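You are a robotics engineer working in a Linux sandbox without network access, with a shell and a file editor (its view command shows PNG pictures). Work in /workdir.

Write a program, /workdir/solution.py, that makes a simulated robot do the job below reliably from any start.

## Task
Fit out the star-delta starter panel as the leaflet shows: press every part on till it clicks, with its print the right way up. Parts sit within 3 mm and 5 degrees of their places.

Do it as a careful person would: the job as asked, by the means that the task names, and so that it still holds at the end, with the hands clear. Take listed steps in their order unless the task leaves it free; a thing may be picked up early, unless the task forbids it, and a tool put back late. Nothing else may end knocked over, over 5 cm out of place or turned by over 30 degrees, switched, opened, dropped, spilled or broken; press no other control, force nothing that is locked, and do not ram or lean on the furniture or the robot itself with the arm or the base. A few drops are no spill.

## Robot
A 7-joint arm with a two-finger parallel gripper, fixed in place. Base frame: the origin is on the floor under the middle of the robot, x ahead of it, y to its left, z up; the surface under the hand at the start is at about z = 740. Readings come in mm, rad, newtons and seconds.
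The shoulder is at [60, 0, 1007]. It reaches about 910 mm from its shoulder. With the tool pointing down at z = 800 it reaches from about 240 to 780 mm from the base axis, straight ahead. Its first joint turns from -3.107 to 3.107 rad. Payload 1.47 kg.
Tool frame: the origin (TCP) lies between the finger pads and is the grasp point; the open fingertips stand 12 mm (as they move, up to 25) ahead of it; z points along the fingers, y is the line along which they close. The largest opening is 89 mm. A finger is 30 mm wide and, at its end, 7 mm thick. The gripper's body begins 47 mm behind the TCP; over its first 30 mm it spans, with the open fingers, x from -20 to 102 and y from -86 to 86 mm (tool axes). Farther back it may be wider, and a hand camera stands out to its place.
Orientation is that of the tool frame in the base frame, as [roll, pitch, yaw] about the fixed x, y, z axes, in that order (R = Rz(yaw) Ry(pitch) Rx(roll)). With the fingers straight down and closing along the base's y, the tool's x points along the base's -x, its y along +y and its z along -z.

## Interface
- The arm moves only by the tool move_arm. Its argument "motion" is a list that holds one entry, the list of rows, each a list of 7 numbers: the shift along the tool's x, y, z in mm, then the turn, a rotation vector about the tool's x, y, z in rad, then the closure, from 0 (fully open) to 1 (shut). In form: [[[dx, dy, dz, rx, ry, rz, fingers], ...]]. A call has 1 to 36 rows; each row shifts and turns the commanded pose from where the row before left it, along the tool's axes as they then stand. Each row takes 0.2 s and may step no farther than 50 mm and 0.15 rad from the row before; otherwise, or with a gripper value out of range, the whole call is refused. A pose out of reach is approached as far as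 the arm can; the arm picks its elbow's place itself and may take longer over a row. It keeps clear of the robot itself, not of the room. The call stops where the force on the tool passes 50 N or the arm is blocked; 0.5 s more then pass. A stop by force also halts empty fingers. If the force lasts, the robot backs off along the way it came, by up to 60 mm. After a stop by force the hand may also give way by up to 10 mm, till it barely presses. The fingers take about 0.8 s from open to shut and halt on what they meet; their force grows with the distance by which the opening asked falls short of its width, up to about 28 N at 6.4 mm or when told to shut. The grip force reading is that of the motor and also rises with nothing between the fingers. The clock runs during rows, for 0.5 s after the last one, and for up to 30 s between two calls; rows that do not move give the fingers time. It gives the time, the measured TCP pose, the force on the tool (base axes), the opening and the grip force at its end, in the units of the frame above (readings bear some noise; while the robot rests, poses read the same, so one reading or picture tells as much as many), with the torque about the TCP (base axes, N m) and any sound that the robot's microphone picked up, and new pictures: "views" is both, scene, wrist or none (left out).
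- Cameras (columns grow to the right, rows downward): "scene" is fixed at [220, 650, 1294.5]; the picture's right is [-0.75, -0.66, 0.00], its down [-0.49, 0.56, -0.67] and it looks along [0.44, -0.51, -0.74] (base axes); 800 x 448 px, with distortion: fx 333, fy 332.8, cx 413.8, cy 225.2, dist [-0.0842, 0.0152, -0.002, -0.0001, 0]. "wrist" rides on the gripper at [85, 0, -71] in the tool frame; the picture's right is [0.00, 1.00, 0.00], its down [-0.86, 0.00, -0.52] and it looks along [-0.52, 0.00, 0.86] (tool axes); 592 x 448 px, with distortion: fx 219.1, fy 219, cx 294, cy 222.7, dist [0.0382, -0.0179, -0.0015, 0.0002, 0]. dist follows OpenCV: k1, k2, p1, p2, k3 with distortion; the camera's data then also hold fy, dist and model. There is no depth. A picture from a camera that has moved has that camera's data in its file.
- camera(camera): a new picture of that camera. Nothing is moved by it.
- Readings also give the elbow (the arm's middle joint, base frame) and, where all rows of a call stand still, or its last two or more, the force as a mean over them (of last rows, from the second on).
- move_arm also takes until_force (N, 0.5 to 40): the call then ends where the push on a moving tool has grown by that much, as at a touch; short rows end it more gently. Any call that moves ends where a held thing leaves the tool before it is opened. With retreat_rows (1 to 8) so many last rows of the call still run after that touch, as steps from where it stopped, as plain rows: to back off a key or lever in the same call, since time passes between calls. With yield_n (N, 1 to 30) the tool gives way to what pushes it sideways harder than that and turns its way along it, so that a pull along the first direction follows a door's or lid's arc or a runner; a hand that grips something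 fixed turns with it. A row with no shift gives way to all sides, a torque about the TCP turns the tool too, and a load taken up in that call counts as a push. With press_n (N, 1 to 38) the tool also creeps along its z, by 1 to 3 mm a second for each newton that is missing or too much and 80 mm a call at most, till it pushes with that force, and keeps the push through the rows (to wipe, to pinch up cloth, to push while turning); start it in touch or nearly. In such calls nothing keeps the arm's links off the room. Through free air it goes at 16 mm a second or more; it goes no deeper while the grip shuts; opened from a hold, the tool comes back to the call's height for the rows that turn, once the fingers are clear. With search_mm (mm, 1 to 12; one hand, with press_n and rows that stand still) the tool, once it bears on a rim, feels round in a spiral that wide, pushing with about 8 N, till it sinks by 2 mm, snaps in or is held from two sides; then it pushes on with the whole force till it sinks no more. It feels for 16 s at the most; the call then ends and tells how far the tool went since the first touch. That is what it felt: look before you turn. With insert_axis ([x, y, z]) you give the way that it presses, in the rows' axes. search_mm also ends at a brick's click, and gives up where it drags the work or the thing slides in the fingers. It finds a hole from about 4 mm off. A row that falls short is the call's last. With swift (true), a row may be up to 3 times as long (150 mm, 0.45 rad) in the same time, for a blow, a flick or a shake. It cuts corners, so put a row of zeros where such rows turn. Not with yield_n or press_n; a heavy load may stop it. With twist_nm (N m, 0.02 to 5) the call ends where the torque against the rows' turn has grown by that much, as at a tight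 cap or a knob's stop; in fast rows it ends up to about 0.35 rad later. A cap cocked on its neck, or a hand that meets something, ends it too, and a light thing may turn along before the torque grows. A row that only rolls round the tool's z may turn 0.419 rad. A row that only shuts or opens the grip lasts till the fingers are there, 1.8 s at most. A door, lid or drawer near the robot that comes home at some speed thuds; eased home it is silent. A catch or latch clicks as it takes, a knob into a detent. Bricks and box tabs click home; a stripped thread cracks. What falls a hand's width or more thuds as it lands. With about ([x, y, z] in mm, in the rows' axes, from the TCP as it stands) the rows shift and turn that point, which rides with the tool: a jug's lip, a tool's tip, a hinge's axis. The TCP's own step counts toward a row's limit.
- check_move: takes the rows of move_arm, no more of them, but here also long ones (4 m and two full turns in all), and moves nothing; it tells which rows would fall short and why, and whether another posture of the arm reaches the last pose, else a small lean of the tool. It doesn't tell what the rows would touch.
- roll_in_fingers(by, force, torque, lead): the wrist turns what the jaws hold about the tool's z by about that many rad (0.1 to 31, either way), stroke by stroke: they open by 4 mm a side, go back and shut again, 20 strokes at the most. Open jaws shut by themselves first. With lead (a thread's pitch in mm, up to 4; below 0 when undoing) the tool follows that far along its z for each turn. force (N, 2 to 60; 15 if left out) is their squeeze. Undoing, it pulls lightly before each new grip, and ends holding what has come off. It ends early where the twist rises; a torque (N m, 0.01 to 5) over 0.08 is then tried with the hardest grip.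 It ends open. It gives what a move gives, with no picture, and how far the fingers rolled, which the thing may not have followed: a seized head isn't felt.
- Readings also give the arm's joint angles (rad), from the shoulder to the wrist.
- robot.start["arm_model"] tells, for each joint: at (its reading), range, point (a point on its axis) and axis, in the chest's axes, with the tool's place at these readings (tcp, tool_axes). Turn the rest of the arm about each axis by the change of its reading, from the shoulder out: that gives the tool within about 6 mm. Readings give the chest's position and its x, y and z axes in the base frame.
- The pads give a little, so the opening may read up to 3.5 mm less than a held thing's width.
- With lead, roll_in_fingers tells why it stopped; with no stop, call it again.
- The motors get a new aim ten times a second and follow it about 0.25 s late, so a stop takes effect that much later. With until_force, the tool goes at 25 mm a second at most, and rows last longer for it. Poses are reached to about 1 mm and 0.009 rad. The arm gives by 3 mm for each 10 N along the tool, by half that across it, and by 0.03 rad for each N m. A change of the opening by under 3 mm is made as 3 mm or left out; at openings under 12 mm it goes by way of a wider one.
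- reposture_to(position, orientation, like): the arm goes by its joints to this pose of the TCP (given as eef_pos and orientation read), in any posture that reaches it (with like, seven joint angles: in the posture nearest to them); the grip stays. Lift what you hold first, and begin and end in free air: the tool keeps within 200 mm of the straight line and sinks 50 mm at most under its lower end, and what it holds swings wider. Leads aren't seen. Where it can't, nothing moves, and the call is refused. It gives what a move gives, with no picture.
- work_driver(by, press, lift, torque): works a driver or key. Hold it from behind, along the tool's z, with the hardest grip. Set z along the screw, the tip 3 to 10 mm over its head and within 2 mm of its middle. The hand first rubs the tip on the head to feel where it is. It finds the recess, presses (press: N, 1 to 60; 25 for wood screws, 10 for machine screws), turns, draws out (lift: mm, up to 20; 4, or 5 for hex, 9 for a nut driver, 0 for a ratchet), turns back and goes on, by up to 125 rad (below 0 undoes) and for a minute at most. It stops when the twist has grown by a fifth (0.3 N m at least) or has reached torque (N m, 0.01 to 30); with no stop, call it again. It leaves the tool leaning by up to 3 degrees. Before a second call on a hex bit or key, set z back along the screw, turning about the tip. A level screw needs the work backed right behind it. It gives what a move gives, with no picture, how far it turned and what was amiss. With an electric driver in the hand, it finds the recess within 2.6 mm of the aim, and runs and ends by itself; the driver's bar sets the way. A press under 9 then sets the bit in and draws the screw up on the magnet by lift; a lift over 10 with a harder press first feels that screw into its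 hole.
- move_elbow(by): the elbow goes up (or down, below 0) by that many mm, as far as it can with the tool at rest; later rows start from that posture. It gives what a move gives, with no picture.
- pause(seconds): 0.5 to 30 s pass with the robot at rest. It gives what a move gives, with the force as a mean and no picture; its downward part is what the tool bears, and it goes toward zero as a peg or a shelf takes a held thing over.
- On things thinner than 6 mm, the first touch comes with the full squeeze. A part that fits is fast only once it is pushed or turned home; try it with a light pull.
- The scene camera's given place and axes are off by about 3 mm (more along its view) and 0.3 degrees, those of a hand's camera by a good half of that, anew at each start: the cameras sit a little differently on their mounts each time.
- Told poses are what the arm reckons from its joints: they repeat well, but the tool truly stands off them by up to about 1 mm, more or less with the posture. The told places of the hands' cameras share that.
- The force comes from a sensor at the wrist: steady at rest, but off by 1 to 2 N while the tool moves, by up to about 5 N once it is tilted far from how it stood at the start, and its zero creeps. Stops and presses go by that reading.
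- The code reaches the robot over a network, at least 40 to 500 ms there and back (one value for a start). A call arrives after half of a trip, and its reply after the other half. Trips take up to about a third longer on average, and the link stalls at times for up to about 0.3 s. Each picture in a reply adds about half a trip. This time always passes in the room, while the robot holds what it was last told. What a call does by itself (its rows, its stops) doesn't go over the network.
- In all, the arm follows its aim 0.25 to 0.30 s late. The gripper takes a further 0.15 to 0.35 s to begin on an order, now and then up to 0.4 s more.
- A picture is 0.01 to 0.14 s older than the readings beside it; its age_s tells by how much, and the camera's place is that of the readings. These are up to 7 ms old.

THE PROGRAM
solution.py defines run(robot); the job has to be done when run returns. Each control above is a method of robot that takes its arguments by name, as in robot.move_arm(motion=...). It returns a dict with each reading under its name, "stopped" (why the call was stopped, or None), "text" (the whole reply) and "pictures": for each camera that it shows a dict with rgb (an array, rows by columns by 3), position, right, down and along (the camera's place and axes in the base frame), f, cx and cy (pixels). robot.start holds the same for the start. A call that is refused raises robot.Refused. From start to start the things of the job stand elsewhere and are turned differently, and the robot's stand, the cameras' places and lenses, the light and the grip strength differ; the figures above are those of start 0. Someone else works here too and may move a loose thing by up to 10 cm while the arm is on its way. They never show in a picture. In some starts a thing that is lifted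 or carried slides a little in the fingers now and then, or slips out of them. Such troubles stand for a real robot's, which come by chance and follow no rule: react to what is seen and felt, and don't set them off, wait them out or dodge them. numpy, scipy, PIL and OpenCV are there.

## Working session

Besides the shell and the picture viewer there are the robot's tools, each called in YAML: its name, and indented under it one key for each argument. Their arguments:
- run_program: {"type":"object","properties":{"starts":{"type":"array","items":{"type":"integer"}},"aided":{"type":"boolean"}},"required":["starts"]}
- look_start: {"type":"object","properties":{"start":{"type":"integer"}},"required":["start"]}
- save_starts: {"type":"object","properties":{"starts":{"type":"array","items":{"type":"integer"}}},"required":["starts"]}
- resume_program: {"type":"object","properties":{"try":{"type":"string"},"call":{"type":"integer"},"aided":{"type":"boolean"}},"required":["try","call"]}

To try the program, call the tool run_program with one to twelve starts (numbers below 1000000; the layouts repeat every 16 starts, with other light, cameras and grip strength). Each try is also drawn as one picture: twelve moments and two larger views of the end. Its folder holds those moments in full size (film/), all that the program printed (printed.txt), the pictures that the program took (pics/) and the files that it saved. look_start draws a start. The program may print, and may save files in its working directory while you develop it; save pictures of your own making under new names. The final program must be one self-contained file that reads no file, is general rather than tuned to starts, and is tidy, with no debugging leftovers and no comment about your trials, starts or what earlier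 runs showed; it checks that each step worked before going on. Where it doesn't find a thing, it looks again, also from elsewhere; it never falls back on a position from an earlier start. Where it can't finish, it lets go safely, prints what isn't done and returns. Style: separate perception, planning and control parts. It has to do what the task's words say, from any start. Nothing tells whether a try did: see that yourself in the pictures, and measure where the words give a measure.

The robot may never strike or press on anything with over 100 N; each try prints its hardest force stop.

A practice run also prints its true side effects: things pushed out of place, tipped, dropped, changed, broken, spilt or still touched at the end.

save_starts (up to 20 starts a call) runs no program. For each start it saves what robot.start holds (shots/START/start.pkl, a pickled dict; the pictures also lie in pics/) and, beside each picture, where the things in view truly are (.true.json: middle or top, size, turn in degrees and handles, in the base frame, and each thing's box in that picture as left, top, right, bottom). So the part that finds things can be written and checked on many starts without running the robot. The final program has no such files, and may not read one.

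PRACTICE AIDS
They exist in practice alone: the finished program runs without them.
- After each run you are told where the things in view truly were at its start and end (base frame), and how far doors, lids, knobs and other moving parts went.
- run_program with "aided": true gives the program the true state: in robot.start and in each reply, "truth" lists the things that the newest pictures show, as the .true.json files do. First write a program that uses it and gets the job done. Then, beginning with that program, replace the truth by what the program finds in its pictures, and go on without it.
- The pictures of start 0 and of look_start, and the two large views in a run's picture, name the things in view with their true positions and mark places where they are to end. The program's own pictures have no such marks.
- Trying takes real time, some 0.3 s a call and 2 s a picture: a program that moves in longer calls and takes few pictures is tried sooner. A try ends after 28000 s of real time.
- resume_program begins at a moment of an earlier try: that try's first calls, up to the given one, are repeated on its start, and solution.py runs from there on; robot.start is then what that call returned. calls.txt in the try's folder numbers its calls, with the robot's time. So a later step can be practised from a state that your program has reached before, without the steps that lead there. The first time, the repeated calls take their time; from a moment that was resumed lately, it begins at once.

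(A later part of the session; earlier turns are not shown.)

```bash
cd /workdir && cat src/00_head.py src/10_shapes.py src/12_models.py src/13_lettering.py src/14_hand.py src/16_parts.py
```

```text
"""Fits out the star-delta starter panel.

The hand camera surveys the bench. Box models of the panel and the parts are
matched to the pictures. Parts that lie over are stood up, and each part is
then pressed into its seat in the order of the leaflet's steps.

Units are mm, rad and N. Poses are 4 x 4 matrices in the base frame. A part's
own frame has x along the rail, y up its print and z out of the panel, with
the origin in the middle of its underside.
"""
import itertools
from dataclasses import dataclass
from functools import cache, cached_property

import cv2
import numpy as np
from PIL import Image, ImageDraw, ImageFont
from scipy import ndimage
from scipy.optimize import linear_sum_assignment
from scipy.spatial import ConvexHull
from scipy.spatial.transform import Rotation

cv2.setNumThreads(1)

BENCH_Z = 740.0
SHOULDER = np.array([60.0, 0.0, 1007.0])
X, Y, Z = np.eye(3)


# ======================================================================
# Geometry
# ======================================================================

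def pose(rotation=None, position=(0.0, 0.0, 0.0)):
    out = np.eye(4)
    if rotation is not None:
        out[:3, :3] = rotation
    out[:3, 3] = position
    return out


def shift(x=0.0, y=0.0, z=0.0):
    return pose(None, (x, y, z))


def raised(frames, height):
    return shift(z=height) @ frames


def turn(vector):
    """The pose that turns by a rotation vector."""
    return pose(cv2.Rodrigues(np.asarray(vector, float))[0])


def inverse(frame):
    rotation = frame[:3, :3].T
    return pose(rotation, -rotation @ frame[:3, 3])


def carry(frame, points):
    return points @ frame[:3, :3].T + frame[:3, 3]


def turn_vector(rotation):
    return Rotation.from_matrix(rotation[:3, :3]).as_rotvec()


def turn_angle(first, second):
    cosine = (np.sum(first[:3, :3] * second[:3, :3]) - 1) / 2
    return float(np.arccos(np.clip(cosine, -1, 1)))


def turned_about(frame, point, vector):
    """The frame turned by a rotation vector about a point, both in its parent's axes."""
    return shift(*point) @ turn(vector) @ shift(*-np.asarray(point)) @ frame


def blend(first, second, share):
    """The pose part of the way from first to second, straight and by the shortest turn."""
    out = first @ turn(share * turn_vector(first[:3, :3].T @ second[:3, :3]))
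    out[:3, 3] = first[:3, 3] + share * (second[:3, 3] - first[:3, 3])
    return out


def between(first, second, step, angle):
    """Evenly spaced poses after first, up to second."""
    distance = np.linalg.norm(second[:3, 3] - first[:3, 3])
    count = max(1, int(np.ceil(max(distance / step, turn_angle(first, second) / angle))))
    return [blend(first, second, k / count) for k in range(1, count + 1)]


def unit(vectors):
    return vectors / np.maximum(np.linalg.norm(vectors, axis=-1, keepdims=True), 1e-9)


def bearing_of(points):
    """The direction, seen from above, in which points lie from the arm's shoulder."""
    return np.arctan2(points[..., 1] - SHOULDER[1], points[..., 0] - SHOULDER[0])


def radius_of(points):
    return np.linalg.norm(points[..., :2] - SHOULDER[:2], axis=-1)


def pointing_down(position, heading, tilt=0.0):
    """The tool pose with the camera's side toward a heading, and the fingers tilted that way."""
    return shift(*position) @ turn(Z * heading) @ turn(-Y * tilt) @ turn(X * np.pi)


def wrapped(angle):
    return (angle + np.pi) % (2 * np.pi) - np.pi


def spaced(low, high, step):
    """The middles of equal cells, about step wide, from low to high."""
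    count = max(1, int(round((high - low) / step)))
    return low + (np.arange(count) + 0.5) * (high - low) / count


def mesh(*axes):
    return np.stack(np.meshgrid(*axes, indexing="ij"), -1).reshape(-1, len(axes))


# ======================================================================
# Shapes: everything on the bench is a set of painted boxes
# ======================================================================

MAT, GREEN, RED, ORANGE, YELLOW, BLUE, BLACK, SLATE, GREY, WHITE, CREAM, MIXED = range(12)
PRINT_THICKNESS = 0.1


def box(paint, xs, ys, zs, bevel=1.0):
    """A box. Each span is (low, high), or a size about zero. A flat span makes it a print."""
    spans = [(-s / 2, s / 2) if np.isscalar(s) else s for s in (xs, ys, zs)]
    low, high = np.array(spans, float).T
    return low, high, paint, np.broadcast_to(bevel, 3)


def about(middle, size):
    return middle - size / 2, middle + size / 2


def both_sides(paint, xs, ys, zs, bevel=1.0, axis=1):
    """A box and its mirror image along an axis."""
    low, high, paint, bevel = box(paint, xs, ys, zs, bevel)
    other_low, other_high = low.copy(), high.copy()
    other_low[axis], other_high[axis] = -high[axis], -low[axis]
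    return [(low, high, paint, bevel), (other_low, other_high, paint, bevel)]


class Shape:
    """Boxes, with samples of their edges and faces for matching against pictures."""

    def __init__(self, boxes, edge_step=2.0, face_count=300):
        self.low, self.high, self.paint, self.bevel = (np.array(c) for c in zip(*boxes))
        self.flat = (self.high - self.low).min(1) == 0
        self.solid_low, self.solid_high = self.low[~self.flat], self.high[~self.flat]
        self.boxes = np.stack([self.solid_low, self.solid_high], 1)
        self.least, self.most = self.solid_low.min(0), self.solid_high.max(0)
        self.middle, self.size = (self.least + self.most) / 2, self.most - self.least
        self.radius = float(np.linalg.norm(self.size)) / 2
        self.corners = np.concatenate([mesh(*zip(low, high)) for low, high
                                       in zip(self.solid_low, self.solid_high)])
        self._sample_edges(edge_step)
        self._sample_faces(np.sqrt(2 * self.size @ np.roll(self.size, 1) / face_count))

    @cached_property
    def volumes(self):
        return (self.solid_high - self.solid_low).prod(1)

    @cached_property
    def centroid(self):
        return self.volumes @ self.boxes.mean(1) / self.volumes.sum()

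    @cached_property
    def rests(self):
        """The turns in which it can rest on a level top, but for those a half turn about its z away."""
        hull = ConvexHull(self.corners)
        heights = -(hull.equations @ np.r_[self.centroid, 1])
        normals = [-Z]
        for normal, height in zip(hull.equations[:, :3], heights):
            foot = np.r_[self.centroid + (height - 0.01) * normal, 1]
            stable = (hull.equations @ foot).max() < 0
            if stable and normal[:2].min() > -0.01 and (np.array(normals) @ normal).max() < 0.995:
                normals.append(normal)
        return [Rotation.align_vectors([-Z], [normal])[0].as_matrix() for normal in normals]

    def columns(self, axis, step):
        """A grid of lines along an axis: a point on each, and where it enters and leaves the solid."""
        spans = [spaced(low, high, step) for low, high in zip(self.least, self.most)]
        spans[axis] = [0.0]
        points = mesh(*spans)
        within = (points[:, None] > self.solid_low) & (points[:, None] < self.solid_high)
        within = np.delete(within, axis, 2).all(2)
        enter = np.where(within, self.solid_low[:, axis], np.inf).min(1)
        leave = np.where(within, self.solid_high[:, axis], -np.inf).max(1)
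        hit = within.any(1)
        return points[hit], enter[hit], leave[hit]

    def distance(self, points):
        """Distance of points from the solid; below zero inside it."""
        points = points[:, None]
        excess = np.maximum(self.solid_low - points, points - self.solid_high)
        outside = np.sqrt((np.maximum(excess, 0) ** 2).sum(2))
        return (outside + np.minimum(excess.max(2), 0)).min(1)

    def hides(self, points, eye):
        """Whether the solid lies between each point and the eye."""
        way = eye - points
        way = np.where(np.abs(way) < 1e-6, 1e-6, way)[:, None]
        near = (self.solid_low - points[:, None]) / way
        far = (self.solid_high - points[:, None]) / way
        enter, leave = np.minimum(near, far).max(2), np.maximum(near, far).min(2)
        return ((enter < leave) & (leave > 0) & (enter < 1)).any(1)

    def _sample_edges(self, step):
        """Edge points with the normals of their two faces; a print's own normal comes first."""
        rows = []
        for index, (low, high) in enumerate(zip(self.low, self.high)):
            for along, first, second in itertools.permutations(range(3)):
                if self.flat[index] and low[first] != high[first]:
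                    continue
                if not self.flat[index] and first > second or high[along] - low[along] < 4:
                    continue
                inset = 0.8 + self.bevel[index, [first, second]].max()
                places = spaced(low[along] + inset, high[along] - inset, step)
                for side1, side2 in itertools.product((-1, 1), repeat=2):
                    points = np.zeros((len(places), 3))
                    points[:, along] = places
                    points[:, first] = (high if side1 > 0 else low)[first]
                    points[:, second] = (high if side2 > 0 else low)[second]
                    one, two = side1 * np.eye(3)[first], side2 * np.eye(3)[second]
                    bare = self.distance(points + 0.4 * one - 0.8 * two) > 0
                    if not self.flat[index]:
                        bare &= self.distance(points + 0.4 * two - 0.8 * one) > 0
                    rows += [(p, one, two, self.bevel[index, along], index) for p in points[bare]]
        (self.edge_point, self.edge_first, self.edge_second,
         self.edge_bevel, self.edge_box) = (np.array(c) for c in zip(*rows))

    def _sample_faces(self, step):
        """Points on the outer surface, with normal, area and paint."""
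        parts = []
        for index in np.flatnonzero(~self.flat):
            low, high = self.low[index], self.high[index]
            for axis, side in itertools.product(range(3), (-1, 1)):
                spans = [spaced(a, b, step) for a, b in zip(low, high)]
                spans[axis] = [(high if side > 0 else low)[axis]]
                points = mesh(*spans)
                normal = side * np.eye(3)[axis]
                area = np.prod(np.delete(high - low, axis)) / len(points)
                points = points[self.distance(points + 0.3 * normal) > 0]
                paint = np.full(len(points), self.paint[index])
                for other in np.flatnonzero(self.flat):
                    covered = ((points > self.low[other] - PRINT_THICKNESS)
                               & (points < self.high[other] + PRINT_THICKNESS)).all(1)
                    paint[covered] = self.paint[other]
                parts.append((points, np.tile(normal, (len(points), 1)),
                              np.full(len(points), area), paint))
        (self.face_point, self.face_normal,
         self.face_area, self.face_paint) = (np.concatenate(c) for c in zip(*parts))



FOOT_HEIGHT = 5.5
RAIL_WIDTH = 35.0
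RAIL_TOP = 12.8
PLATE_TOP = 4.8
FAR_RAIL, NEAR_RAIL = 62.0, -62.0

# The middles and widths of the slots between the panel's dividers.
SLOTS = {FAR_RAIL: [(-112.8, 54), (-61, 18), (-12, 40), (38, 12), (56, 16), (76, 16), (96, 16),
                    (116, 16), (134, 12)],
         NEAR_RAIL: [(-117.3, 55), (-51.3, 45), (9.6, 45), (70.6, 45), (130.2, 30)]}
TERMINAL_PAINTS = {"yellow": YELLOW, "green": GREEN, "red": RED, "blue": BLUE}


def rail_body(paint, width, length, height):
    """The body of a part, with the two feet that straddle the rail."""
    return [box(paint, width, length, (FOOT_HEIGHT, height)),
            *both_sides(paint, width, (18, length / 2), (0, FOOT_HEIGHT), 0.3)]


def terminal_shape(paint):
    return Shape([*rail_body(paint, 15.7, 58, 34), box(paint, 15.7, 40, (34, 54)),
                  box(WHITE, 12, 8, (54, 54))])


def end_stop_shape():
    return Shape([*rail_body(GREY, 11.7, 52, 20), box(GREY, 11.7, 36, (20, 42))])


def breaker_shape(width):
    return Shape([*rail_body(WHITE, width, 80, 47), box(WHITE, width, 45, (47, 69)),
                  box(BLUE, width - 4, (-13.6, -6.1), (69, 75.8)),
                  box(BLACK, width - 9, (-6.1, 3), (69, 69))])


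def contactor_shape(width, nose_paint, *extras):
    return Shape([*rail_body(BLACK, width, 75, 54), box(nose_paint, width, 42, (54, 80)),
                  *both_sides(WHITE, (width / 2, width / 2), 50, (16, 44), axis=0), *extras])


def overload_shape():
    return Shape([*rail_body(SLATE, 45, 70, 45), box(SLATE, 45, 40, (45, 69)),
                  box(WHITE, 38, (-17.2, -9.1), (69, 69)), box(BLUE, (8.7, 16.4), (7, 14), (69, 69)),
                  box(RED, (8.7, 16.4), (-4.5, 3), (69, 69))])


def base_shape(paint, width):
    return Shape([*rail_body(paint, width, 58, 20), box(paint, width, 36, (20, 28.5)),
                  box(WHITE, width - 9, (-17.8, -13), (28.5, 28.5))])


def timer_shape():
    return Shape([box(BLACK, 27, 20, (0, 7.5)), box(CREAM, 39.7, 48, (7.5, 60), 2),
                  box(WHITE, 19, 19, (60, 66), (1, 1, 4)), box(BLACK, 36, 44, (60, 60))])


def relay_shape():
    return Shape([box(BLACK, 21.6, 16.4, (0, 7.3)), box(BLACK, 28, 22, (7.3, 12)),
                  box(ORANGE, 28, 22, (12, 42.2)), box(WHITE, 22.4, 13, (42.2, 42.2))])


def auxiliary_shape():
    return Shape([box(WHITE, 44, 40, (0, 26)), box(BLACK, 44, 15.6, (26, 31.8), 0.5)])


def panel_shape():
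    boxes = [box(CREAM, 330, 250, (0, PLATE_TOP), 0.3), box(GREY, 294.5, 23.7, (PLATE_TOP, 35.2), 0.3)]
    for y, slots in SLOTS.items():
        across = about(y, RAIL_WIDTH - 0.3)
        boxes.append(box(SLATE, 310, across, (PLATE_TOP, RAIL_TOP), 0))
        sides = [middle + side * (width / 2 + 0.6) for middle, width in slots for side in (-1, 1)]
        sides = [sides[0] - 7, *sides, sides[-1] + 7]
        for left, right in zip(sides[::2], sides[1::2]):
            slope = min(2.8, (right - left) / 2 - 0.4)
            boxes += [box(ORANGE, (left, right), across, (RAIL_TOP, 17), 0),
                      box(ORANGE, (left + slope, right - slope), across, (17, 21.2), 0)]
    boxes += [box(paint, about(x, 14.4), (98.3, 120.1), (PLATE_TOP, PLATE_TOP), 0)
              for (x, _), paint in zip(SLOTS[FAR_RAIL][4:], TERMINAL_PAINTS.values())]
    return Shape(boxes, edge_step=4, face_count=1500)


class Lettering:
    """The print on a part's top, as tones at points that lie the same after a half turn.

    Each line is (text, width, y span, 1 for light or -1 for dark). With no text it is a plain bar.
    """

    STEP = 0.4

    def __init__(self, height, *lines):
        half = np.max([(width / 2, np.abs(span).max()) for _, width, span, _ in lines], 0) + 0.8
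        xs, ys = (spaced(-size, size, self.STEP) for size in half)
        tones, used = np.zeros((len(xs), len(ys))), np.zeros((len(xs), len(ys)), bool)
        for text, width, (low, high), tone in lines:
            across, up = np.abs(xs) < width / 2, (ys > low) & (ys < high)
            tones[np.ix_(across, up)] = tone * self._ink(text, across.sum(), up.sum())[::-1].T
            used[np.ix_(np.abs(xs) < width / 2 + 0.8, (ys > low - 0.8) & (ys < high + 0.8))] = True
        used |= used[::-1, ::-1]
        self.points = mesh(xs, ys, (height,))[used.ravel()]
        self.tones = ndimage.gaussian_filter(tones, 1.2)[used]

    @staticmethod
    def _ink(text, columns, rows):
        if not text:
            return np.ones((rows, columns))
        sheet = Image.new("L", (40 * len(text), 70))
        ImageDraw.Draw(sheet).text((5, 5), text, 255, ImageFont.load_default(40), stroke_width=1)
        return np.asarray(sheet.crop(sheet.getbbox()).resize((columns, rows), Image.BOX)) / 255


FULL_OPENING = 89.0
PAD_HALF_WIDTH = 16.0
PAD_LENGTH = 41.0
# The hand's body and its camera, as spans along the tool's x, y and z.
HAND_BODY = [((-23, 23), (-50, 50), (-90, -46)), ((-38, 38), (-50, 50), (-190, -90)),
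             ((-61, -37), (-18, 18), (-122, -81)), ((66, 103), (-22, 22), (-80, -62)),
             ((66, 114), (-22, 22), (-103, -74)), ((30, 85), (-10, 10), (-140, -95))]


def tip_reach(opening):
    """How far the fingertips stand ahead of the TCP: they swing on 55 mm links."""
    return float(np.sqrt(55.0 ** 2 - (opening / 2 - 9) ** 2)) - 30.0


def finger_spans(opening):
    """The boxes of both fingers and their links, as spans along the tool's x, y and z."""
    inner, tip = opening / 2, tip_reach(opening)
    corner = [np.interp(opening, (0, 36, 89), ends) for ends in ((52, 69, 86), (-40, -49, -70))]
    link = np.linspace((inner + 19, tip - 46), corner, 4)
    finger = [((-PAD_HALF_WIDTH, PAD_HALF_WIDTH), (inner, inner + 6.5), (tip - PAD_LENGTH, tip)),
              ((-9, 9), (inner + 6.5, inner + 12.5), (tip - 48, tip - 12)),
              ((-15, 15), (inner + 3, inner + 19), (tip - 56, tip - 40)),
              *[((-9, 9), (inner + 3, y), (corner[1] - 20, z)) for (_, z), (y, _) in itertools.pairwise(link)]]
    return finger + [(xs, (-ys[1], -ys[0]), zs) for xs, ys, zs in finger]


@cache
def hand_boxes(opening):
    """The whole hand, as the low and high corners of boxes in the tool frame."""
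    return np.array(finger_spans(opening) + HAND_BODY, float).transpose(0, 2, 1)


# ======================================================================
# The job: the things on the bench, and the leaflet's steps
# ======================================================================

@dataclass(eq=False)
class Thing:
    """Something on the bench. The hand keeps a berth round it."""
    name: str
    shape: Shape
    pose: np.ndarray = None
    berth: float = 2.5


@dataclass(eq=False)
class Part(Thing):
    """A part to be mounted.

    seat is its place on its host, which is the panel or another part. The
    fingers take it along y with their tips at tip_height. A part with no
    lettering looks the same both ways up.
    """
    step: int = 0
    host: Thing = None
    seat: np.ndarray = None
    tip_height: float = 0.0
    lettering: Lettering = None
    print_votes: float = 0.0
    mounted: bool = False
    last_seen: np.ndarray = None

    def forget(self):
        self.last_seen, self.pose = self.middle, None

    @property
    def width(self):
        """Its width where the fingers take it for mounting."""
        return 2 * self.shape.solid_high[self.shape.solid_high[:, 2] > self.tip_height + 1, 1].max()

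    @property
    def place(self):
        return self.host.pose @ self.seat

    @property
    def middle(self):
        return carry(self.pose, self.shape.middle)

    @property
    def upright(self):
        return self.pose[2, 2] > 0.99


def list_parts(panel):
    """The parts in the order of the leaflet's steps."""
    def on_rail(name, step, shape, rail, slot, tip_height, lettering=None):
        seat = shift(SLOTS[rail][slot][0], rail, RAIL_TOP - FOOT_HEIGHT)
        return Part(name, shape, step=step, host=panel, seat=seat, tip_height=tip_height, lettering=lettering)

    def plugged(name, shape, host, height, tip_height, lettering):
        return Part(name, shape, step=5, host=host, seat=shift(z=height), tip_height=tip_height, lettering=lettering)

    def breaker(name, width, slot):
        toggle = Lettering(72, ("", width - 8, (-13, -4), -1))
        return on_rail(name, 3, breaker_shape(width), FAR_RAIL, slot, 47, toggle)

    def base(name, step, paint, width, rail, slot):
        label = Lettering(28.5, ("", width - 11, (-17, -13), 1))
        return on_rail(name, step, base_shape(paint, width), rail, slot, 20, label)

    def contactor(name, shape, slot, rating, widths):
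        lettering = Lettering(80, (rating, widths[0], (-17.5, -12.3), -1),
                              ("1 L1  3 L2  5 L3  13", widths[1], (14.5, 17.6), -0.8))
        return on_rail(name, 4, shape, NEAR_RAIL, slot, 54, lettering)

    end_stop = end_stop_shape()
    small = contactor_shape(44.6, GREY, box(BLACK, 13, 9.5, (80, 80)))
    main = contactor("main contactor", contactor_shape(54.5, WHITE, box(BLUE, 23, 14, (80, 86))), 0,
                     "AC-3 25 A", (35, 41.5))
    timer_base = base("timer base", 3, BLACK, 39.7, FAR_RAIL, 2)
    relay_base = base("relay base", 4, BLUE, 29.8, NEAR_RAIL, 4)
    return [
        *[on_rail(f"{colour} terminal block", 2, terminal_shape(paint), FAR_RAIL, 4 + index, 34)
          for index, (colour, paint) in enumerate(TERMINAL_PAINTS.items())],
        on_rail("left end stop", 2, end_stop, FAR_RAIL, 3, 20),
        on_rail("right end stop", 2, end_stop, FAR_RAIL, 8, 20),
        breaker("three-pole breaker", 53.8, 0),
        breaker("control breaker", 18, 1),
        timer_base,
        main,
        contactor("delta contactor", small, 1, "AC-3 12 A", (32.3, 33)),
        contactor("star contactor", small, 2, "AC-3 12 A", (32.3, 33)),
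        on_rail("overload relay", 4, overload_shape(), NEAR_RAIL, 3, 45, Lettering(69, ("", 36, (-17, -13), 1))),
        relay_base,
        plugged("plug-in relay", relay_shape(), relay_base, 21, 16,
                Lettering(42.2, ("RELAY", 18, (0.8, 4.8), -1), ("220 V", 15, (-4.8, -0.8), -0.55))),
        plugged("plug-in timer", timer_shape(), timer_base, 21, 28,
                Lettering(60, ("TIMER  0 - 30 s", 30.5, (-20.6, -17.3), 1))),
        plugged("auxiliary block", auxiliary_shape(), main, 80, 5,
                Lettering(32, ("2 NO + 2 NC", 32.8, (-2.4, 2.4), 1))),
    ]


LEAFLET_LEAN = turn(X * np.radians(54.2))
LEAFLET_SHEET = Shape([box(MIXED, 426, (0, 290), (-2, 2), 0)], edge_step=6, face_count=1000)
LEAFLET_FOOT = Shape([box(MIXED, 426, (0, 190), (0, 2), 0)], edge_step=6)
```

```bash
cd /workdir && cat src/20_view.py src/22_match.py src/24_scene.py
```

```text
# ======================================================================
# Perception: pictures
# ======================================================================

# Colours are judged with the mat brought to this colour, as log brightness,
# log red over green and log blue over green. Each paint has a mean and a
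# spread for a face that looks up; an upright face is darker.
MAT_COLOUR = np.array([77.0, 120.0, 100.0])
PAINT_COLOURS = {
    MAT: ((4.58, -0.41, -0.17), (0.22, 0.06, 0.05)),
    GREEN: ((4.40, -1.15, -0.57), (0.25, 0.22, 0.10)),
    RED: ((4.35, 1.15, -0.10), (0.25, 0.25, 0.10)),
    ORANGE: ((4.80, 0.41, -0.72), (0.22, 0.07, 0.22)),
    YELLOW: ((4.78, 0.15, -1.45), (0.25, 0.06, 0.25)),
    BLUE: ((4.55, -0.50, 0.52), (0.25, 0.14, 0.13)),
    BLACK: ((3.92, -0.08, -0.03), (0.20, 0.09, 0.07)),
    SLATE: ((4.62, -0.05, -0.02), (0.16, 0.06, 0.05)),
    GREY: ((5.06, -0.05, 0.00), (0.13, 0.05, 0.04)),
    WHITE: ((5.40, -0.02, -0.02), (0.12, 0.05, 0.04)),
    CREAM: ((5.24, 0.01, -0.10), (0.14, 0.05, 0.04)),
}
SIDE_SHADE, SIDE_SPREAD = 0.37, 1.4
CODE_LOW, CODE_HIGH = np.array([3.0, -1.6, -1.8]), np.array([5.8, 1.5, 0.9])
CODE_COUNTS = np.array([24, 56, 48])
FAR_AWAY = 5000.0
FAINT_EDGE = 0.25


def likeness_table():
    """For each paint, lit or in shade, and each colour code: from 0 (unlike) to 1 (like)."""
    colours = mesh(*[low + (np.arange(count) + 0.5) * (high - low) / count
                     for low, high, count in zip(CODE_LOW, CODE_HIGH, CODE_COUNTS)])
    table = np.ones((MIXED + 1, 2, len(colours)), np.float32)
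    for paint, (mean, spread) in PAINT_COLOURS.items():
        for side in (0, 1):
            offsets = (colours - mean + (side * SIDE_SHADE, 0, 0)) / spread
            offsets[:, 0] /= SIDE_SPREAD ** side
            table[paint, side] = 1 / (1 + ((offsets ** 2).sum(1) / 9) ** 2)
    table[MIXED] = 1 - table[MAT, 0]
    return table


LIKENESS = likeness_table()


class View:
    """One picture of the hand camera, free of distortion, and what is expected in it."""

    def __init__(self, picture, tool, opening, mount, gain):
        rotation = np.array([picture["right"], picture["down"], picture["along"]], float).T
        self.told = pose(Rotation.from_matrix(rotation).as_matrix(), picture["position"])
        self.tool = tool
        self.lens = np.array([[picture["f"], 0, picture["cx"]],
                              [0, picture.get("fy", picture["f"]), picture["cy"]], [0, 0, 1.0]])
        self.height, self.width = picture["rgb"].shape[:2]
        maps = cv2.initUndistortRectifyMap(self.lens, np.array(picture.get("dist", [0.0] * 5), float),
                                           None, self.lens, (self.width, self.height), cv2.CV_32FC1)
        self.rgb = cv2.remap(np.ascontiguousarray(picture["rgb"][..., :3]), *maps,
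                             cv2.INTER_CUBIC, borderMode=cv2.BORDER_REPLICATE)
        self.set_mount(mount)
        self.hand_depth = self._hand_depth(opening)
        self.hand_depth[(maps[0] < 2) | (maps[0] > self.width - 3) | (maps[1] < 2) | (maps[1] > self.height - 3)] = 0
        self.hand_depth[[0, -1]] = self.hand_depth[:, [0, -1]] = 0
        self.gain = self._mat_gain(gain)
        self.codes = self._colour_codes()
        self.expect([])

    def set_mount(self, mount):
        self.frame = self.told @ mount
        self.eye = self.frame[:3, 3]
        self.matrix = self.lens @ inverse(self.frame)[:3]

    def _hand_depth(self, opening):
        """How far off the hand's own parts are at each pixel, with a rim round them."""
        depth = np.full((self.height, self.width), FAR_AWAY, np.float32)
        for spans in [*finger_spans(opening), ((-22, 24), (-60, 60), (-60, -45))]:
            for window, hit, distance, _ in self._box_hits(self.tool, *np.transpose(spans)):
                depth[window][hit] = np.minimum(distance, depth[window])[hit]
        return np.float16(np.where(depth < FAR_AWAY, depth, cv2.erode(depth, np.ones((7, 7), np.uint8))))

    def _mat_gain(self, former):
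        """The gains that bring the mat to its standard colour; the former ones where it is not seen."""
        colours = self.rgb[::3, ::3][self.hand_depth[::3, ::3] == FAR_AWAY].astype(float)
        red, green, blue = colours.T
        mat = colours[(green > 1.25 * red) & (green < 2.2 * red) & (green > 1.06 * blue) & (green < 1.45 * blue)]
        return MAT_COLOUR / np.median(mat, 0) if len(mat) > 300 else former

    def _colour_codes(self):
        logs = np.log(cv2.GaussianBlur(self.rgb.astype(np.float32), (3, 3), 0.6) * np.float32(self.gain) + 10)
        colours = np.stack([logs.mean(2), logs[..., 0] - logs[..., 1], logs[..., 2] - logs[..., 1]], 2)
        cells = np.clip((colours - CODE_LOW) / (CODE_HIGH - CODE_LOW) * CODE_COUNTS, 0, CODE_COUNTS - 1)
        return np.ravel_multi_index(cells.astype(int).transpose(2, 0, 1), CODE_COUNTS).astype(np.uint16)

    @cached_property
    def grain(self):
        """At each pixel: the doubled direction of the normal of an edge there; short where there is none."""
        image = cv2.GaussianBlur(np.sqrt(self.rgb * np.float32(self.gain)), (0, 0), 0.7)
        across, down = (cv2.Sobel(image, cv2.CV_32F, *order, scale=1 / 8) for order in ((1, 0), (0, 1)))
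        first, mixed, second = (cv2.GaussianBlur((one * two).sum(2), (0, 0), 0.7)
                                for one, two in ((across, across), (across, down), (down, down)))
        return np.float16(np.dstack([first - second, 2 * mixed]) / (first + second + FAINT_EDGE ** 2)[..., None])

    def on_edges(self, points, outward):
        """How well points lie on edges that run across these directions, from -1 to 1."""
        across, down = unit((outward @ self.frame[:3, :3])[:, :2]).T
        grain = self.grain[self.cells(self.project(points))]
        return grain[..., 0] * np.float32(across ** 2 - down ** 2) + grain[..., 1] * np.float32(2 * across * down)

    def expect(self, things):
        """Draws known things: their depth at each pixel, and how well they explain its colour."""
        depth = np.full((self.height, self.width), FAR_AWAY, np.float32)
        paint, side = np.full(depth.shape, MIXED, np.uint8), np.zeros(depth.shape, np.uint8)
        for thing in things:
            shape = thing.shape
            for low, high, colour, extra in zip(shape.low, shape.high, shape.paint, shape.flat * PRINT_THICKNESS):
                for window, hit, distance, face in self._box_hits(thing.pose, low - extra, high + extra):
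                    hit &= distance < depth[window]
                    depth[window][hit], paint[window][hit] = distance[hit], colour
                    side[window][hit] = np.abs(thing.pose[2, face[hit]]) < 0.5
        self.explained = LIKENESS[paint, side, self.codes].astype(np.float16)
        self.plain = paint != MIXED
        self.depth = np.minimum(np.float16(depth), self.hand_depth)

    def _box_hits(self, frame, low, high):
        """If a box is in view: its part of the picture, the pixels whose rays hit it, where, and on which axis."""
        corners = carry(frame, mesh(*zip(low, high)))
        pixels = self.project(corners)
        start = np.clip(pixels.min(0), 0, (self.width, self.height)).astype(int)
        end = np.clip(pixels.max(0) + 2, 0, (self.width, self.height)).astype(int)
        if (end <= start).any() or self.distances(corners).max() < 1:
            return
        across, down = (np.float32((np.arange(start[k], end[k]) - self.lens[k, 2]) / self.lens[k, k]) for k in (0, 1))
        enters, leaves = [], []
        for (right, lower, along, eye), least, most in zip(np.float32(inverse(frame) @ self.frame), low, high):
            rays = right * across + (lower * down[:, None] + along)
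            rays[rays == 0] = 1e-7
            first, second = np.float32(least - eye) / rays, np.float32(most - eye) / rays
            enters.append(np.minimum(first, second))
            leaves.append(np.maximum(first, second))
        enter = np.maximum.reduce(enters)
        face = (enters[1] == enter) + 2 * ((enters[2] == enter) & (enters[1] != enter))
        yield np.s_[start[1]:end[1], start[0]:end[0]], (enter <= np.minimum.reduce(leaves)) & (enter > 0), enter, face

    def project(self, points):
        scaled = points @ self.matrix[:, :3].T + self.matrix[:, 3]
        return scaled[..., :2] / np.maximum(scaled[..., 2:], 1.0)

    def distances(self, points):
        return (points - self.eye) @ self.frame[:3, 2]

    def cells(self, pixels):
        """Indices of pixels; those outside the picture fall on its blind border."""
        columns = np.clip(pixels[..., 0] + 0.5, 0, self.width - 1).astype(int)
        return np.clip(pixels[..., 1] + 0.5, 0, self.height - 1).astype(int), columns

    def shows(self, points, margin=3.0):
        """Whether points are in the picture and not behind the hand or an expected thing."""
        distances = self.distances(points)
        return (distances > 35) & (self.depth[self.cells(self.project(points))] > distances - margin)

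    def colours(self, pixels):
        pixels = pixels.astype(np.float32)
        return cv2.remap(self.rgb.astype(np.float32), pixels[..., 0], pixels[..., 1],
                         cv2.INTER_LINEAR, borderMode=cv2.BORDER_REPLICATE) * self.gain


# ======================================================================
# Perception: matching a shape by its colours, roughly
# ======================================================================

COVER_COST = 0.15


def face_samples(shape, frames, view):
    """For each pose and face sample: its area toward the eye, whether it shows, its pixel, and its likeness."""
    frames = np.float32(frames).reshape(-1, 4, 4)
    eyes = ((view.eye - frames[:, :3, 3])[:, None] @ frames[:, :3, :3])[:, 0]
    facing = eyes @ shape.face_normal.T - (shape.face_point * shape.face_normal).sum(1)
    facing /= np.linalg.norm(eyes - shape.middle, axis=1)[:, None]
    used = facing.max(0) > 0
    points = np.float32(np.c_[shape.face_point[used], np.ones(used.sum())])
    scaled = np.float32(view.matrix) @ frames @ points.T
    distance = np.maximum(scaled[:, 2], 1)
    cells = (np.clip(scaled[:, 1] / distance + 0.5, 0, view.height - 1).astype(np.int32) * view.width
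             + np.clip(scaled[:, 0] / distance + 0.5, 0, view.width - 1).astype(np.int32))
    sides = np.abs(shape.face_normal[used] @ frames[0, 2, :3]) < 0.5
    like = LIKENESS.take((2 * shape.face_paint[used] + sides) * LIKENESS.shape[2] + view.codes.take(cells))
    return np.maximum(facing[:, used], 0) * shape.face_area[used], view.depth.take(cells) > distance - 3, cells, like


def shown_share(shape, frame, view):
    areas, shown, _, _ = face_samples(shape, frame, view)
    return float((areas * shown).sum() / areas.sum())


def likeness(shape, frames, view):
    """For each pose: how much the picture has the shape's colours where it shows, from 0 to 1."""
    areas, shown, _, like = face_samples(shape, frames, view)
    return (areas * shown * like).sum(1) / ((areas * shown).sum(1) + 20)


def match(shape, frames, views):
    """For each pose: how much better the shape explains the views than what is expected there.

    Gives that gain and the area seen, both in square mm as a mean over the views.
    """
    gain, area = np.zeros(len(frames)), np.zeros(len(frames))
    for view in views:
        areas, shown, cells, like = face_samples(shape, frames, view)
        areas *= shown
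        gain += (areas * (like - view.explained.take(cells) - COVER_COST)).sum(1)
        area += areas.sum(1)
    return gain / max(len(views), 1), area / max(len(views), 1)


def slid(frame, pivot, moves):
    """The frame moved on the bench by each (x, y, turn about a pivot)."""
    cosine, sine = np.cos(moves[:, 2]), np.sin(moves[:, 2])
    changes = np.tile(np.eye(4), (len(moves), 1, 1))
    changes[:, :2, :2] = np.stack([cosine, -sine, sine, cosine], 1).reshape(-1, 2, 2)
    changes[:, :2, 3] = pivot[:2] - changes[:, :2, :2] @ pivot[:2] + moves[:, :2]
    return changes @ frame


def best_of(shape, frame, moves, views):
    """The best matching of these moves of the frame on the bench, and its gain."""
    frames = slid(frame, carry(frame, shape.middle), moves)
    gains = np.concatenate([match(shape, frames[k:k + 200], views)[0] for k in range(0, len(frames), 200)])
    return frames[gains.argmax()], float(gains.max())


def climb(shape, frame, views, step=5.0):
    """Slides and turns the shape on the bench, in ever finer steps, while it matches better."""
    moves = mesh(*[(0, -1, 1)] * 3) * (1, 1, 1.3 / shape.radius)
    for _ in range(16):
        former = frame
        frame, gain = best_of(shape, frame, step * moves, views)
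        if np.allclose(frame, former):
            step /= 2
            if step < 0.8:
                break
    return frame, gain


def resting(shape, rotation, place, height=BENCH_Z):
    """The pose of a shape, so turned, that rests at a height with its middle over a place."""
    middle = rotation @ shape.middle
    return pose(rotation, (place[0] - middle[0], place[1] - middle[1],
                           height - (shape.corners @ rotation[2]).min()))


def views_of(point, views, count=4):
    """The nearest views that show a point."""
    showing = [view for view in views if view.shows(point + mesh((-15, 15), (-15, 15), (0,)), 30).all()]
    return sorted(showing, key=lambda view: np.linalg.norm(view.eye - point))[:count]


# ======================================================================
# Perception: fitting a shape to its edges, finely
# ======================================================================

ON_BENCH = np.array([20.0, 20.0, 1e-3, 1e-5, 1e-5, 0.5])
EDGE_NOISE = 2.0


def outline(shape, frame, view):
    """The shape's outlines and print borders that the view shows.

    Gives their points, and the outward normals of the planes through edge and
    eye, in the base frame.
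    """
    eye = carry(inverse(frame), view.eye)
    sight = unit(eye - shape.edge_point)
    first, second = (sight * shape.edge_first).sum(1), (sight * shape.edge_second).sum(1)
    flat = shape.flat[shape.edge_box]
    index = np.flatnonzero(np.where(flat, first > 0.25, first * second < 0))
    one, two, flat = shape.edge_first[index], shape.edge_second[index], flat[index, None]
    outward = unit(np.cross(np.cross(one, two), sight[index]))
    outward *= np.sign((outward * np.where(flat, two, one + two)).sum(1))[:, None]
    cut = np.where(((outward * (one - two)).sum(1) < 0)[:, None], one, two)
    points = shape.edge_point[index] - np.where(flat, 0, shape.edge_bevel[index, None] * cut)
    clear = ~shape.hides(shape.edge_point[index] + 0.3 * np.where(flat, one, outward), eye)
    points, outward = carry(frame, points), outward @ frame[:3, :3].T
    two_pixels = 2 * view.distances(points)[:, None] / view.lens[0, 0] * outward
    clear &= view.shows(points + two_pixels, 12) & view.shows(points - two_pixels, 12)
    return points[clear], outward[clear]


def edge_offsets(view, points, outward, reach):
    """How far outward of each point the picture has an edge (px), px per mm, and how clear it is."""
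    pixels = view.project(points)
    normal = unit((outward @ view.frame[:3, :3])[:, :2])
    scale = ((view.project(points + 0.1 * outward) - pixels) * normal).sum(1) / 0.1
    steps = np.arange(-reach - 1.5, reach + 1.6, 0.5)
    line = pixels[:, None] + steps[None, :, None] * normal[:, None]
    along = normal[:, None, ::-1] * [1, -1]
    profile = view.colours(np.concatenate([line - along, line, line + along]))
    profile = profile.reshape(3, len(points), len(steps), 3).mean(0)
    slope = np.linalg.norm(profile[:, 2:] - profile[:, :-2], axis=2)
    steps = steps[1:-1]
    peak = (slope[:, 1:-1] >= slope[:, :-2]) & (slope[:, 1:-1] >= slope[:, 2:])
    merit = peak * np.sqrt(slope[:, 1:-1]) * np.exp(-0.5 * (steps[1:-1] / reach) ** 2)
    best = merit.argmax(1) + 1
    before, top, after = (slope[np.arange(len(points)), best + k] for k in (-1, 0, 1))
    found = steps[best] + 0.25 * (before - after) / np.minimum(before - 2 * top + after, -1e-3)
    clarity = (merit.max(1) > 0) * top ** 2 / (top ** 2 + 12.0 ** 2)
    return np.clip(found, -reach - 1, reach + 1), scale, clarity


def edge_equations(shape, frame, view, reach, pivot):
    """Per edge sample: px per unit of shift and of turn about a pivot, the offset, and a weight."""
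    points, outward = outline(shape, frame, view)
    if len(points) == 0:
        return np.zeros((0, 6)), np.zeros(0), np.zeros(0)
    offsets, scale, clarity = edge_offsets(view, points, outward, reach)
    clarity *= view.on_edges(points + (offsets / scale)[:, None] * outward, outward) > 0.2
    slopes = np.hstack([outward, np.cross(points - pivot, outward)]) * scale[:, None]
    return slopes, offsets, clarity / (1 + (offsets / (0.35 * reach)) ** 2) ** 2 / EDGE_NOISE ** 2


def fit_edges(shape, frame, views, spread=ON_BENCH, axes=np.eye(3), reaches=(4, 3, 2, 2)):
    """The pose that best fits the edges, and the share of the outline that lies on an edge.

    spread tells how far the pose may be off, as shifts along the axes and turns about them.
    """
    basis = np.kron(np.eye(2), axes) * spread
    total, share = np.zeros(6), 0.0
    for reach in reaches:
        pivot = carry(frame, shape.middle)
        equations = [edge_equations(shape, frame, view, reach, pivot) for view in views]
        slopes, offsets, weights = (np.concatenate(column) for column in zip(*equations))
        slopes = slopes @ basis
        change = np.linalg.solve(slopes.T @ (slopes * weights[:, None]) + np.eye(6),
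                                 slopes.T @ (weights * offsets) - total)
        total += change
        move = basis @ change
        frame = shift(*move[:3]) @ turned_about(frame, pivot, move[3:])
        share = float(((np.abs(offsets) < 1.2) & (weights > 0.01)).sum() / max(len(offsets), 20))
    return frame, share


def fit_widely(shape, frame, views, axes, reach, swing, spread):
    """Fits a shape that may have moved by reach in the plane of the first two axes, and turned by swing in it.

    Gives the best pose and its merit.
    """
    step = 1.7 * min(view.distances(frame[:3, 3]) for view in views) / views[0].lens[0, 0]
    offsets, angles = spaced(-reach, reach, step), spaced(-swing, swing, 1.6 * step / shape.radius)
    shifts = mesh(offsets, offsets) @ axes[:, :2].T
    turned = [turned_about(frame, carry(frame, shape.middle), angle * axes[:, 2]) for angle in angles]
    scores = np.zeros((len(turned), len(shifts)))
    for (score, each), view in itertools.product(zip(scores, turned), views):
        points, outward = (column[::2] for column in outline(shape, each, view))
        score += view.on_edges(points + shifts[:, None], outward).sum(1) / (len(points) + 8)
    peaks = ndimage.maximum_filter(scores.reshape(len(angles), len(offsets), -1), 5).reshape(scores.shape) == scores
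    best = np.unravel_index(np.argsort(-scores * peaks, axis=None)[:5], scores.shape)
    starts = [frame] + [shift(*shifts[column]) @ turned[row] for row, column in zip(*best)]
    fits = [fit_edges(shape, start, views, spread, axes, (3, 2, 2)) for start in starts]
    return max(((each, merit(shape, each, share, views)) for each, share in fits), key=lambda fit: fit[1])


def merit(shape, frame, share, views):
    """How well a fitted pose agrees with the views by outline and colour, from 0 to 1."""
    return 0.6 * share + 0.4 * float(np.mean([likeness(shape, frame, view) for view in views]))


# ======================================================================
# Perception: the scene
# ======================================================================

MAP_STEP = 4.0
MAP_X, MAP_Y = np.arange(-450, 1150, MAP_STEP), np.arange(-1100, 1100, MAP_STEP)
MOUNT_SPREAD = np.array([2.0, 2.0, 3.0, 0.004, 0.004, 0.004])


def paint_map(views, paint, height):
    """How much each cell of the bench looks like a paint at that height, as a mean over the views."""
    points = mesh(MAP_X, MAP_Y, (height,))
    total, count = np.zeros(len(points)), np.zeros(len(points))
    for view in views:
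        shown = np.flatnonzero(view.shows(points))
        total[shown] += LIKENESS[paint, 0][view.codes[view.cells(view.project(points[shown]))]]
        count[shown] += 1
    return (total / np.maximum(count, 1)).reshape(len(MAP_X), len(MAP_Y))


def find_bench(views):
    """The green mat, as a rectangle."""
    mat = ndimage.binary_opening(paint_map(views, MAT, BENCH_Z) > 0.5, iterations=2)
    labels, _ = ndimage.label(mat)
    rows, columns = np.nonzero(mat & (np.bincount(labels.ravel())[labels] > 2000))
    if len(rows) == 0:
        return None
    middle, size, degrees = cv2.minAreaRect(np.float32(np.c_[MAP_X[rows], MAP_Y[columns]]))
    return Thing("bench", Shape([box(MAT, *size, (-30, 0))], edge_step=200),
                 shift(*middle, BENCH_Z) @ turn(Z * np.radians(degrees)))


def find_panel(shape, views):
    """The panel's pose, searched round the place with the most orange: its dividers."""
    orange = ndimage.uniform_filter(paint_map(views, ORANGE, BENCH_Z + 18), 60)
    row, column = np.unravel_index(ndimage.gaussian_filter(orange, 10).argmax(), orange.shape)
    frame = shift(MAP_X[row], MAP_Y[column], BENCH_Z)
    views = views_of(frame[:3, 3], views, 3)
    offsets = np.arange(-60, 61, 20)
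    frame, _ = best_of(shape, frame, mesh(offsets, offsets, np.radians(np.arange(0, 180, 9))), views)
    frame, _ = max((climb(shape, frame @ turn(Z * flip), views, 8) for flip in (0, np.pi)), key=lambda f: f[1])
    frame, share = fit_edges(shape, frame, views)
    return frame if share > 0.3 else None


def fit_mount(panel, views, mount):
    """Fits the panel's pose together with the camera's place on the hand, and gives the latter."""
    spread = np.r_[20, 20, 0.3, 1e-3, 1e-3, 0.1, MOUNT_SPREAD]
    for reach in (5, 4, 3, 2, 2):
        pivot = panel.pose[:3, 3]
        prior = np.r_[0, 0, pivot[2] - BENCH_Z, np.cross(Z, panel.pose[:3, 2])[:2], 0,
                      mount[:3, 3], turn_vector(mount)]
        normal, pull = np.diag(spread ** -2), -prior / spread ** 2
        for view in views:
            slopes, offsets, weights = edge_equations(panel.shape, panel.pose, view, reach, pivot)
            shifts, turns = slopes[:, :3], slopes[:, 3:] + np.cross(pivot - view.eye, slopes[:, :3])
            slopes = np.hstack([slopes, -shifts @ view.frame[:3, :3], -turns @ view.frame[:3, :3]])
            normal += slopes.T @ (slopes * weights[:, None])
            pull += slopes.T @ (weights * offsets)
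        change = np.linalg.solve(normal, pull)
        panel.pose = shift(*change[:3]) @ turned_about(panel.pose, pivot, change[3:6])
        mount = mount @ shift(*change[6:9]) @ turn(change[9:])
        for view in views:
            view.set_mount(mount)
    return mount


def find_leaflet(panel, views):
    """The sheet and the foot of the leaflet, which stands behind the panel."""
    frame = panel.pose @ shift(y=260) @ LEAFLET_LEAN
    views = [view for view in views if match(LEAFLET_SHEET, frame[None], [view])[1][0] > 8000]
    offsets = np.arange(-150, 151, 30)
    frame, _ = best_of(LEAFLET_SHEET, frame, mesh(offsets, offsets, np.radians(np.arange(-20, 21, 8))), views)
    frame, _ = climb(LEAFLET_SHEET, frame, views, 12)
    frame, _ = fit_edges(LEAFLET_SHEET, frame, views, reaches=(6, 4, 3))
    return [Thing("leaflet", LEAFLET_SHEET, frame, 4),
            Thing("leaflet's foot", LEAFLET_FOOT, frame @ inverse(LEAFLET_LEAN), 2)]


def odd_spots(bench, views):
    """The middles of patches of the bench where all views show something other than what is expected."""
    points = mesh(MAP_X, MAP_Y, (BENCH_Z + 7,))
    inside = np.flatnonzero((np.abs(carry(inverse(bench.pose), points)[:, :2]) < bench.shape.most[:2] - 4).all(1))
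    best, count = np.zeros(len(points)), np.zeros(len(points))
    for view in views:
        shown = inside[view.shows(points[inside], 12)]
        cells = view.cells(view.project(points[shown]))
        best[shown] = np.maximum(best[shown], view.explained[cells] * view.plain[cells])
        count[shown] += view.plain[cells]
    odd = ((best < 0.4) & (count > 0)).reshape(len(MAP_X), len(MAP_Y))
    depth = ndimage.gaussian_filter(ndimage.distance_transform_edt(ndimage.binary_closing(odd)), 1.2)
    spots = []
    while depth.max() > 1.1 and len(spots) < 40:
        row, column = np.unravel_index(depth.argmax(), depth.shape)
        spots.append(np.array([MAP_X[row], MAP_Y[column], BENCH_Z + 15]))
        depth[np.hypot((MAP_X - MAP_X[row])[:, None], MAP_Y - MAP_Y[column]) < 50] = 0
    return spots


def guesses_at(spot, shapes, views):
    """For each shape, its best pose on the bench near a spot and the gain of that pose."""
    places = np.array([(0, 0), (9, 0), (-9, 0), (0, 9), (0, -9)])
    moves = np.array([(x, y, angle) for x, y in places for angle in np.radians(np.arange(0, 360, 20))])
    rough = [(shape, *best_of(shape, resting(shape, rest, spot), moves, views))
             for shape in shapes for rest in shape.rests]
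    highest = max(gain for _, _, gain in rough)
    guesses = {shape: (None, 0.0) for shape in shapes}
    for shape, frame, gain in rough:
        if gain > max(0.55 * highest, 0):
            frame, gain = climb(shape, frame, views)
            flipped = frame @ turn(Z * np.pi)
            flipped = resting(shape, flipped[:3, :3], carry(frame, shape.middle))
            guesses[shape] = max(guesses[shape], (frame, gain), best_of(shape, flipped, np.zeros((1, 3)), views),
                                 key=lambda guess: guess[1])
    return guesses


def agreement(thing, views):
    """How well the thing explains the views, from about 0.8 where it is to -1 over bare mat."""
    gain, area = match(thing.shape, thing.pose[None], views)
    return float(gain[0] / max(area[0], 100))


def find_parts(lost, known, views):
    """Gives poses to the lost parts that the views show. The first known thing is the bench."""
    for view in views:
        view.expect(known)
    shapes = list(dict.fromkeys(part.shape for part in lost))
    spots = [(spot, views_of(spot, views)) for spot in odd_spots(known[0], views)]
    guesses = [guesses_at(spot, shapes, near) for spot, near in spots]
    gains = np.array([[guess[part.shape][1] for guess in guesses] for part in lost]).reshape(len(lost), -1)
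    pairs = sorted(zip(*linear_sum_assignment(gains, maximize=True)), key=lambda pair: -gains[pair])
    found = []
    for row, column in pairs:
        part, near = lost[row], spots[column][1]
        frame, _ = guesses[column][part.shape]
        if frame is None or agreement(Thing("", part.shape, frame), near) < 0.2:
            continue
        points = carry(frame, part.shape.face_point)
        if any(other.shape.distance(carry(inverse(other.pose), points)).min() < -4 for other in found):
            continue
        part.pose, _ = fit_edges(part.shape, frame, near, reaches=(2.5, 2, 2))
        found.append(part)
    return found
```

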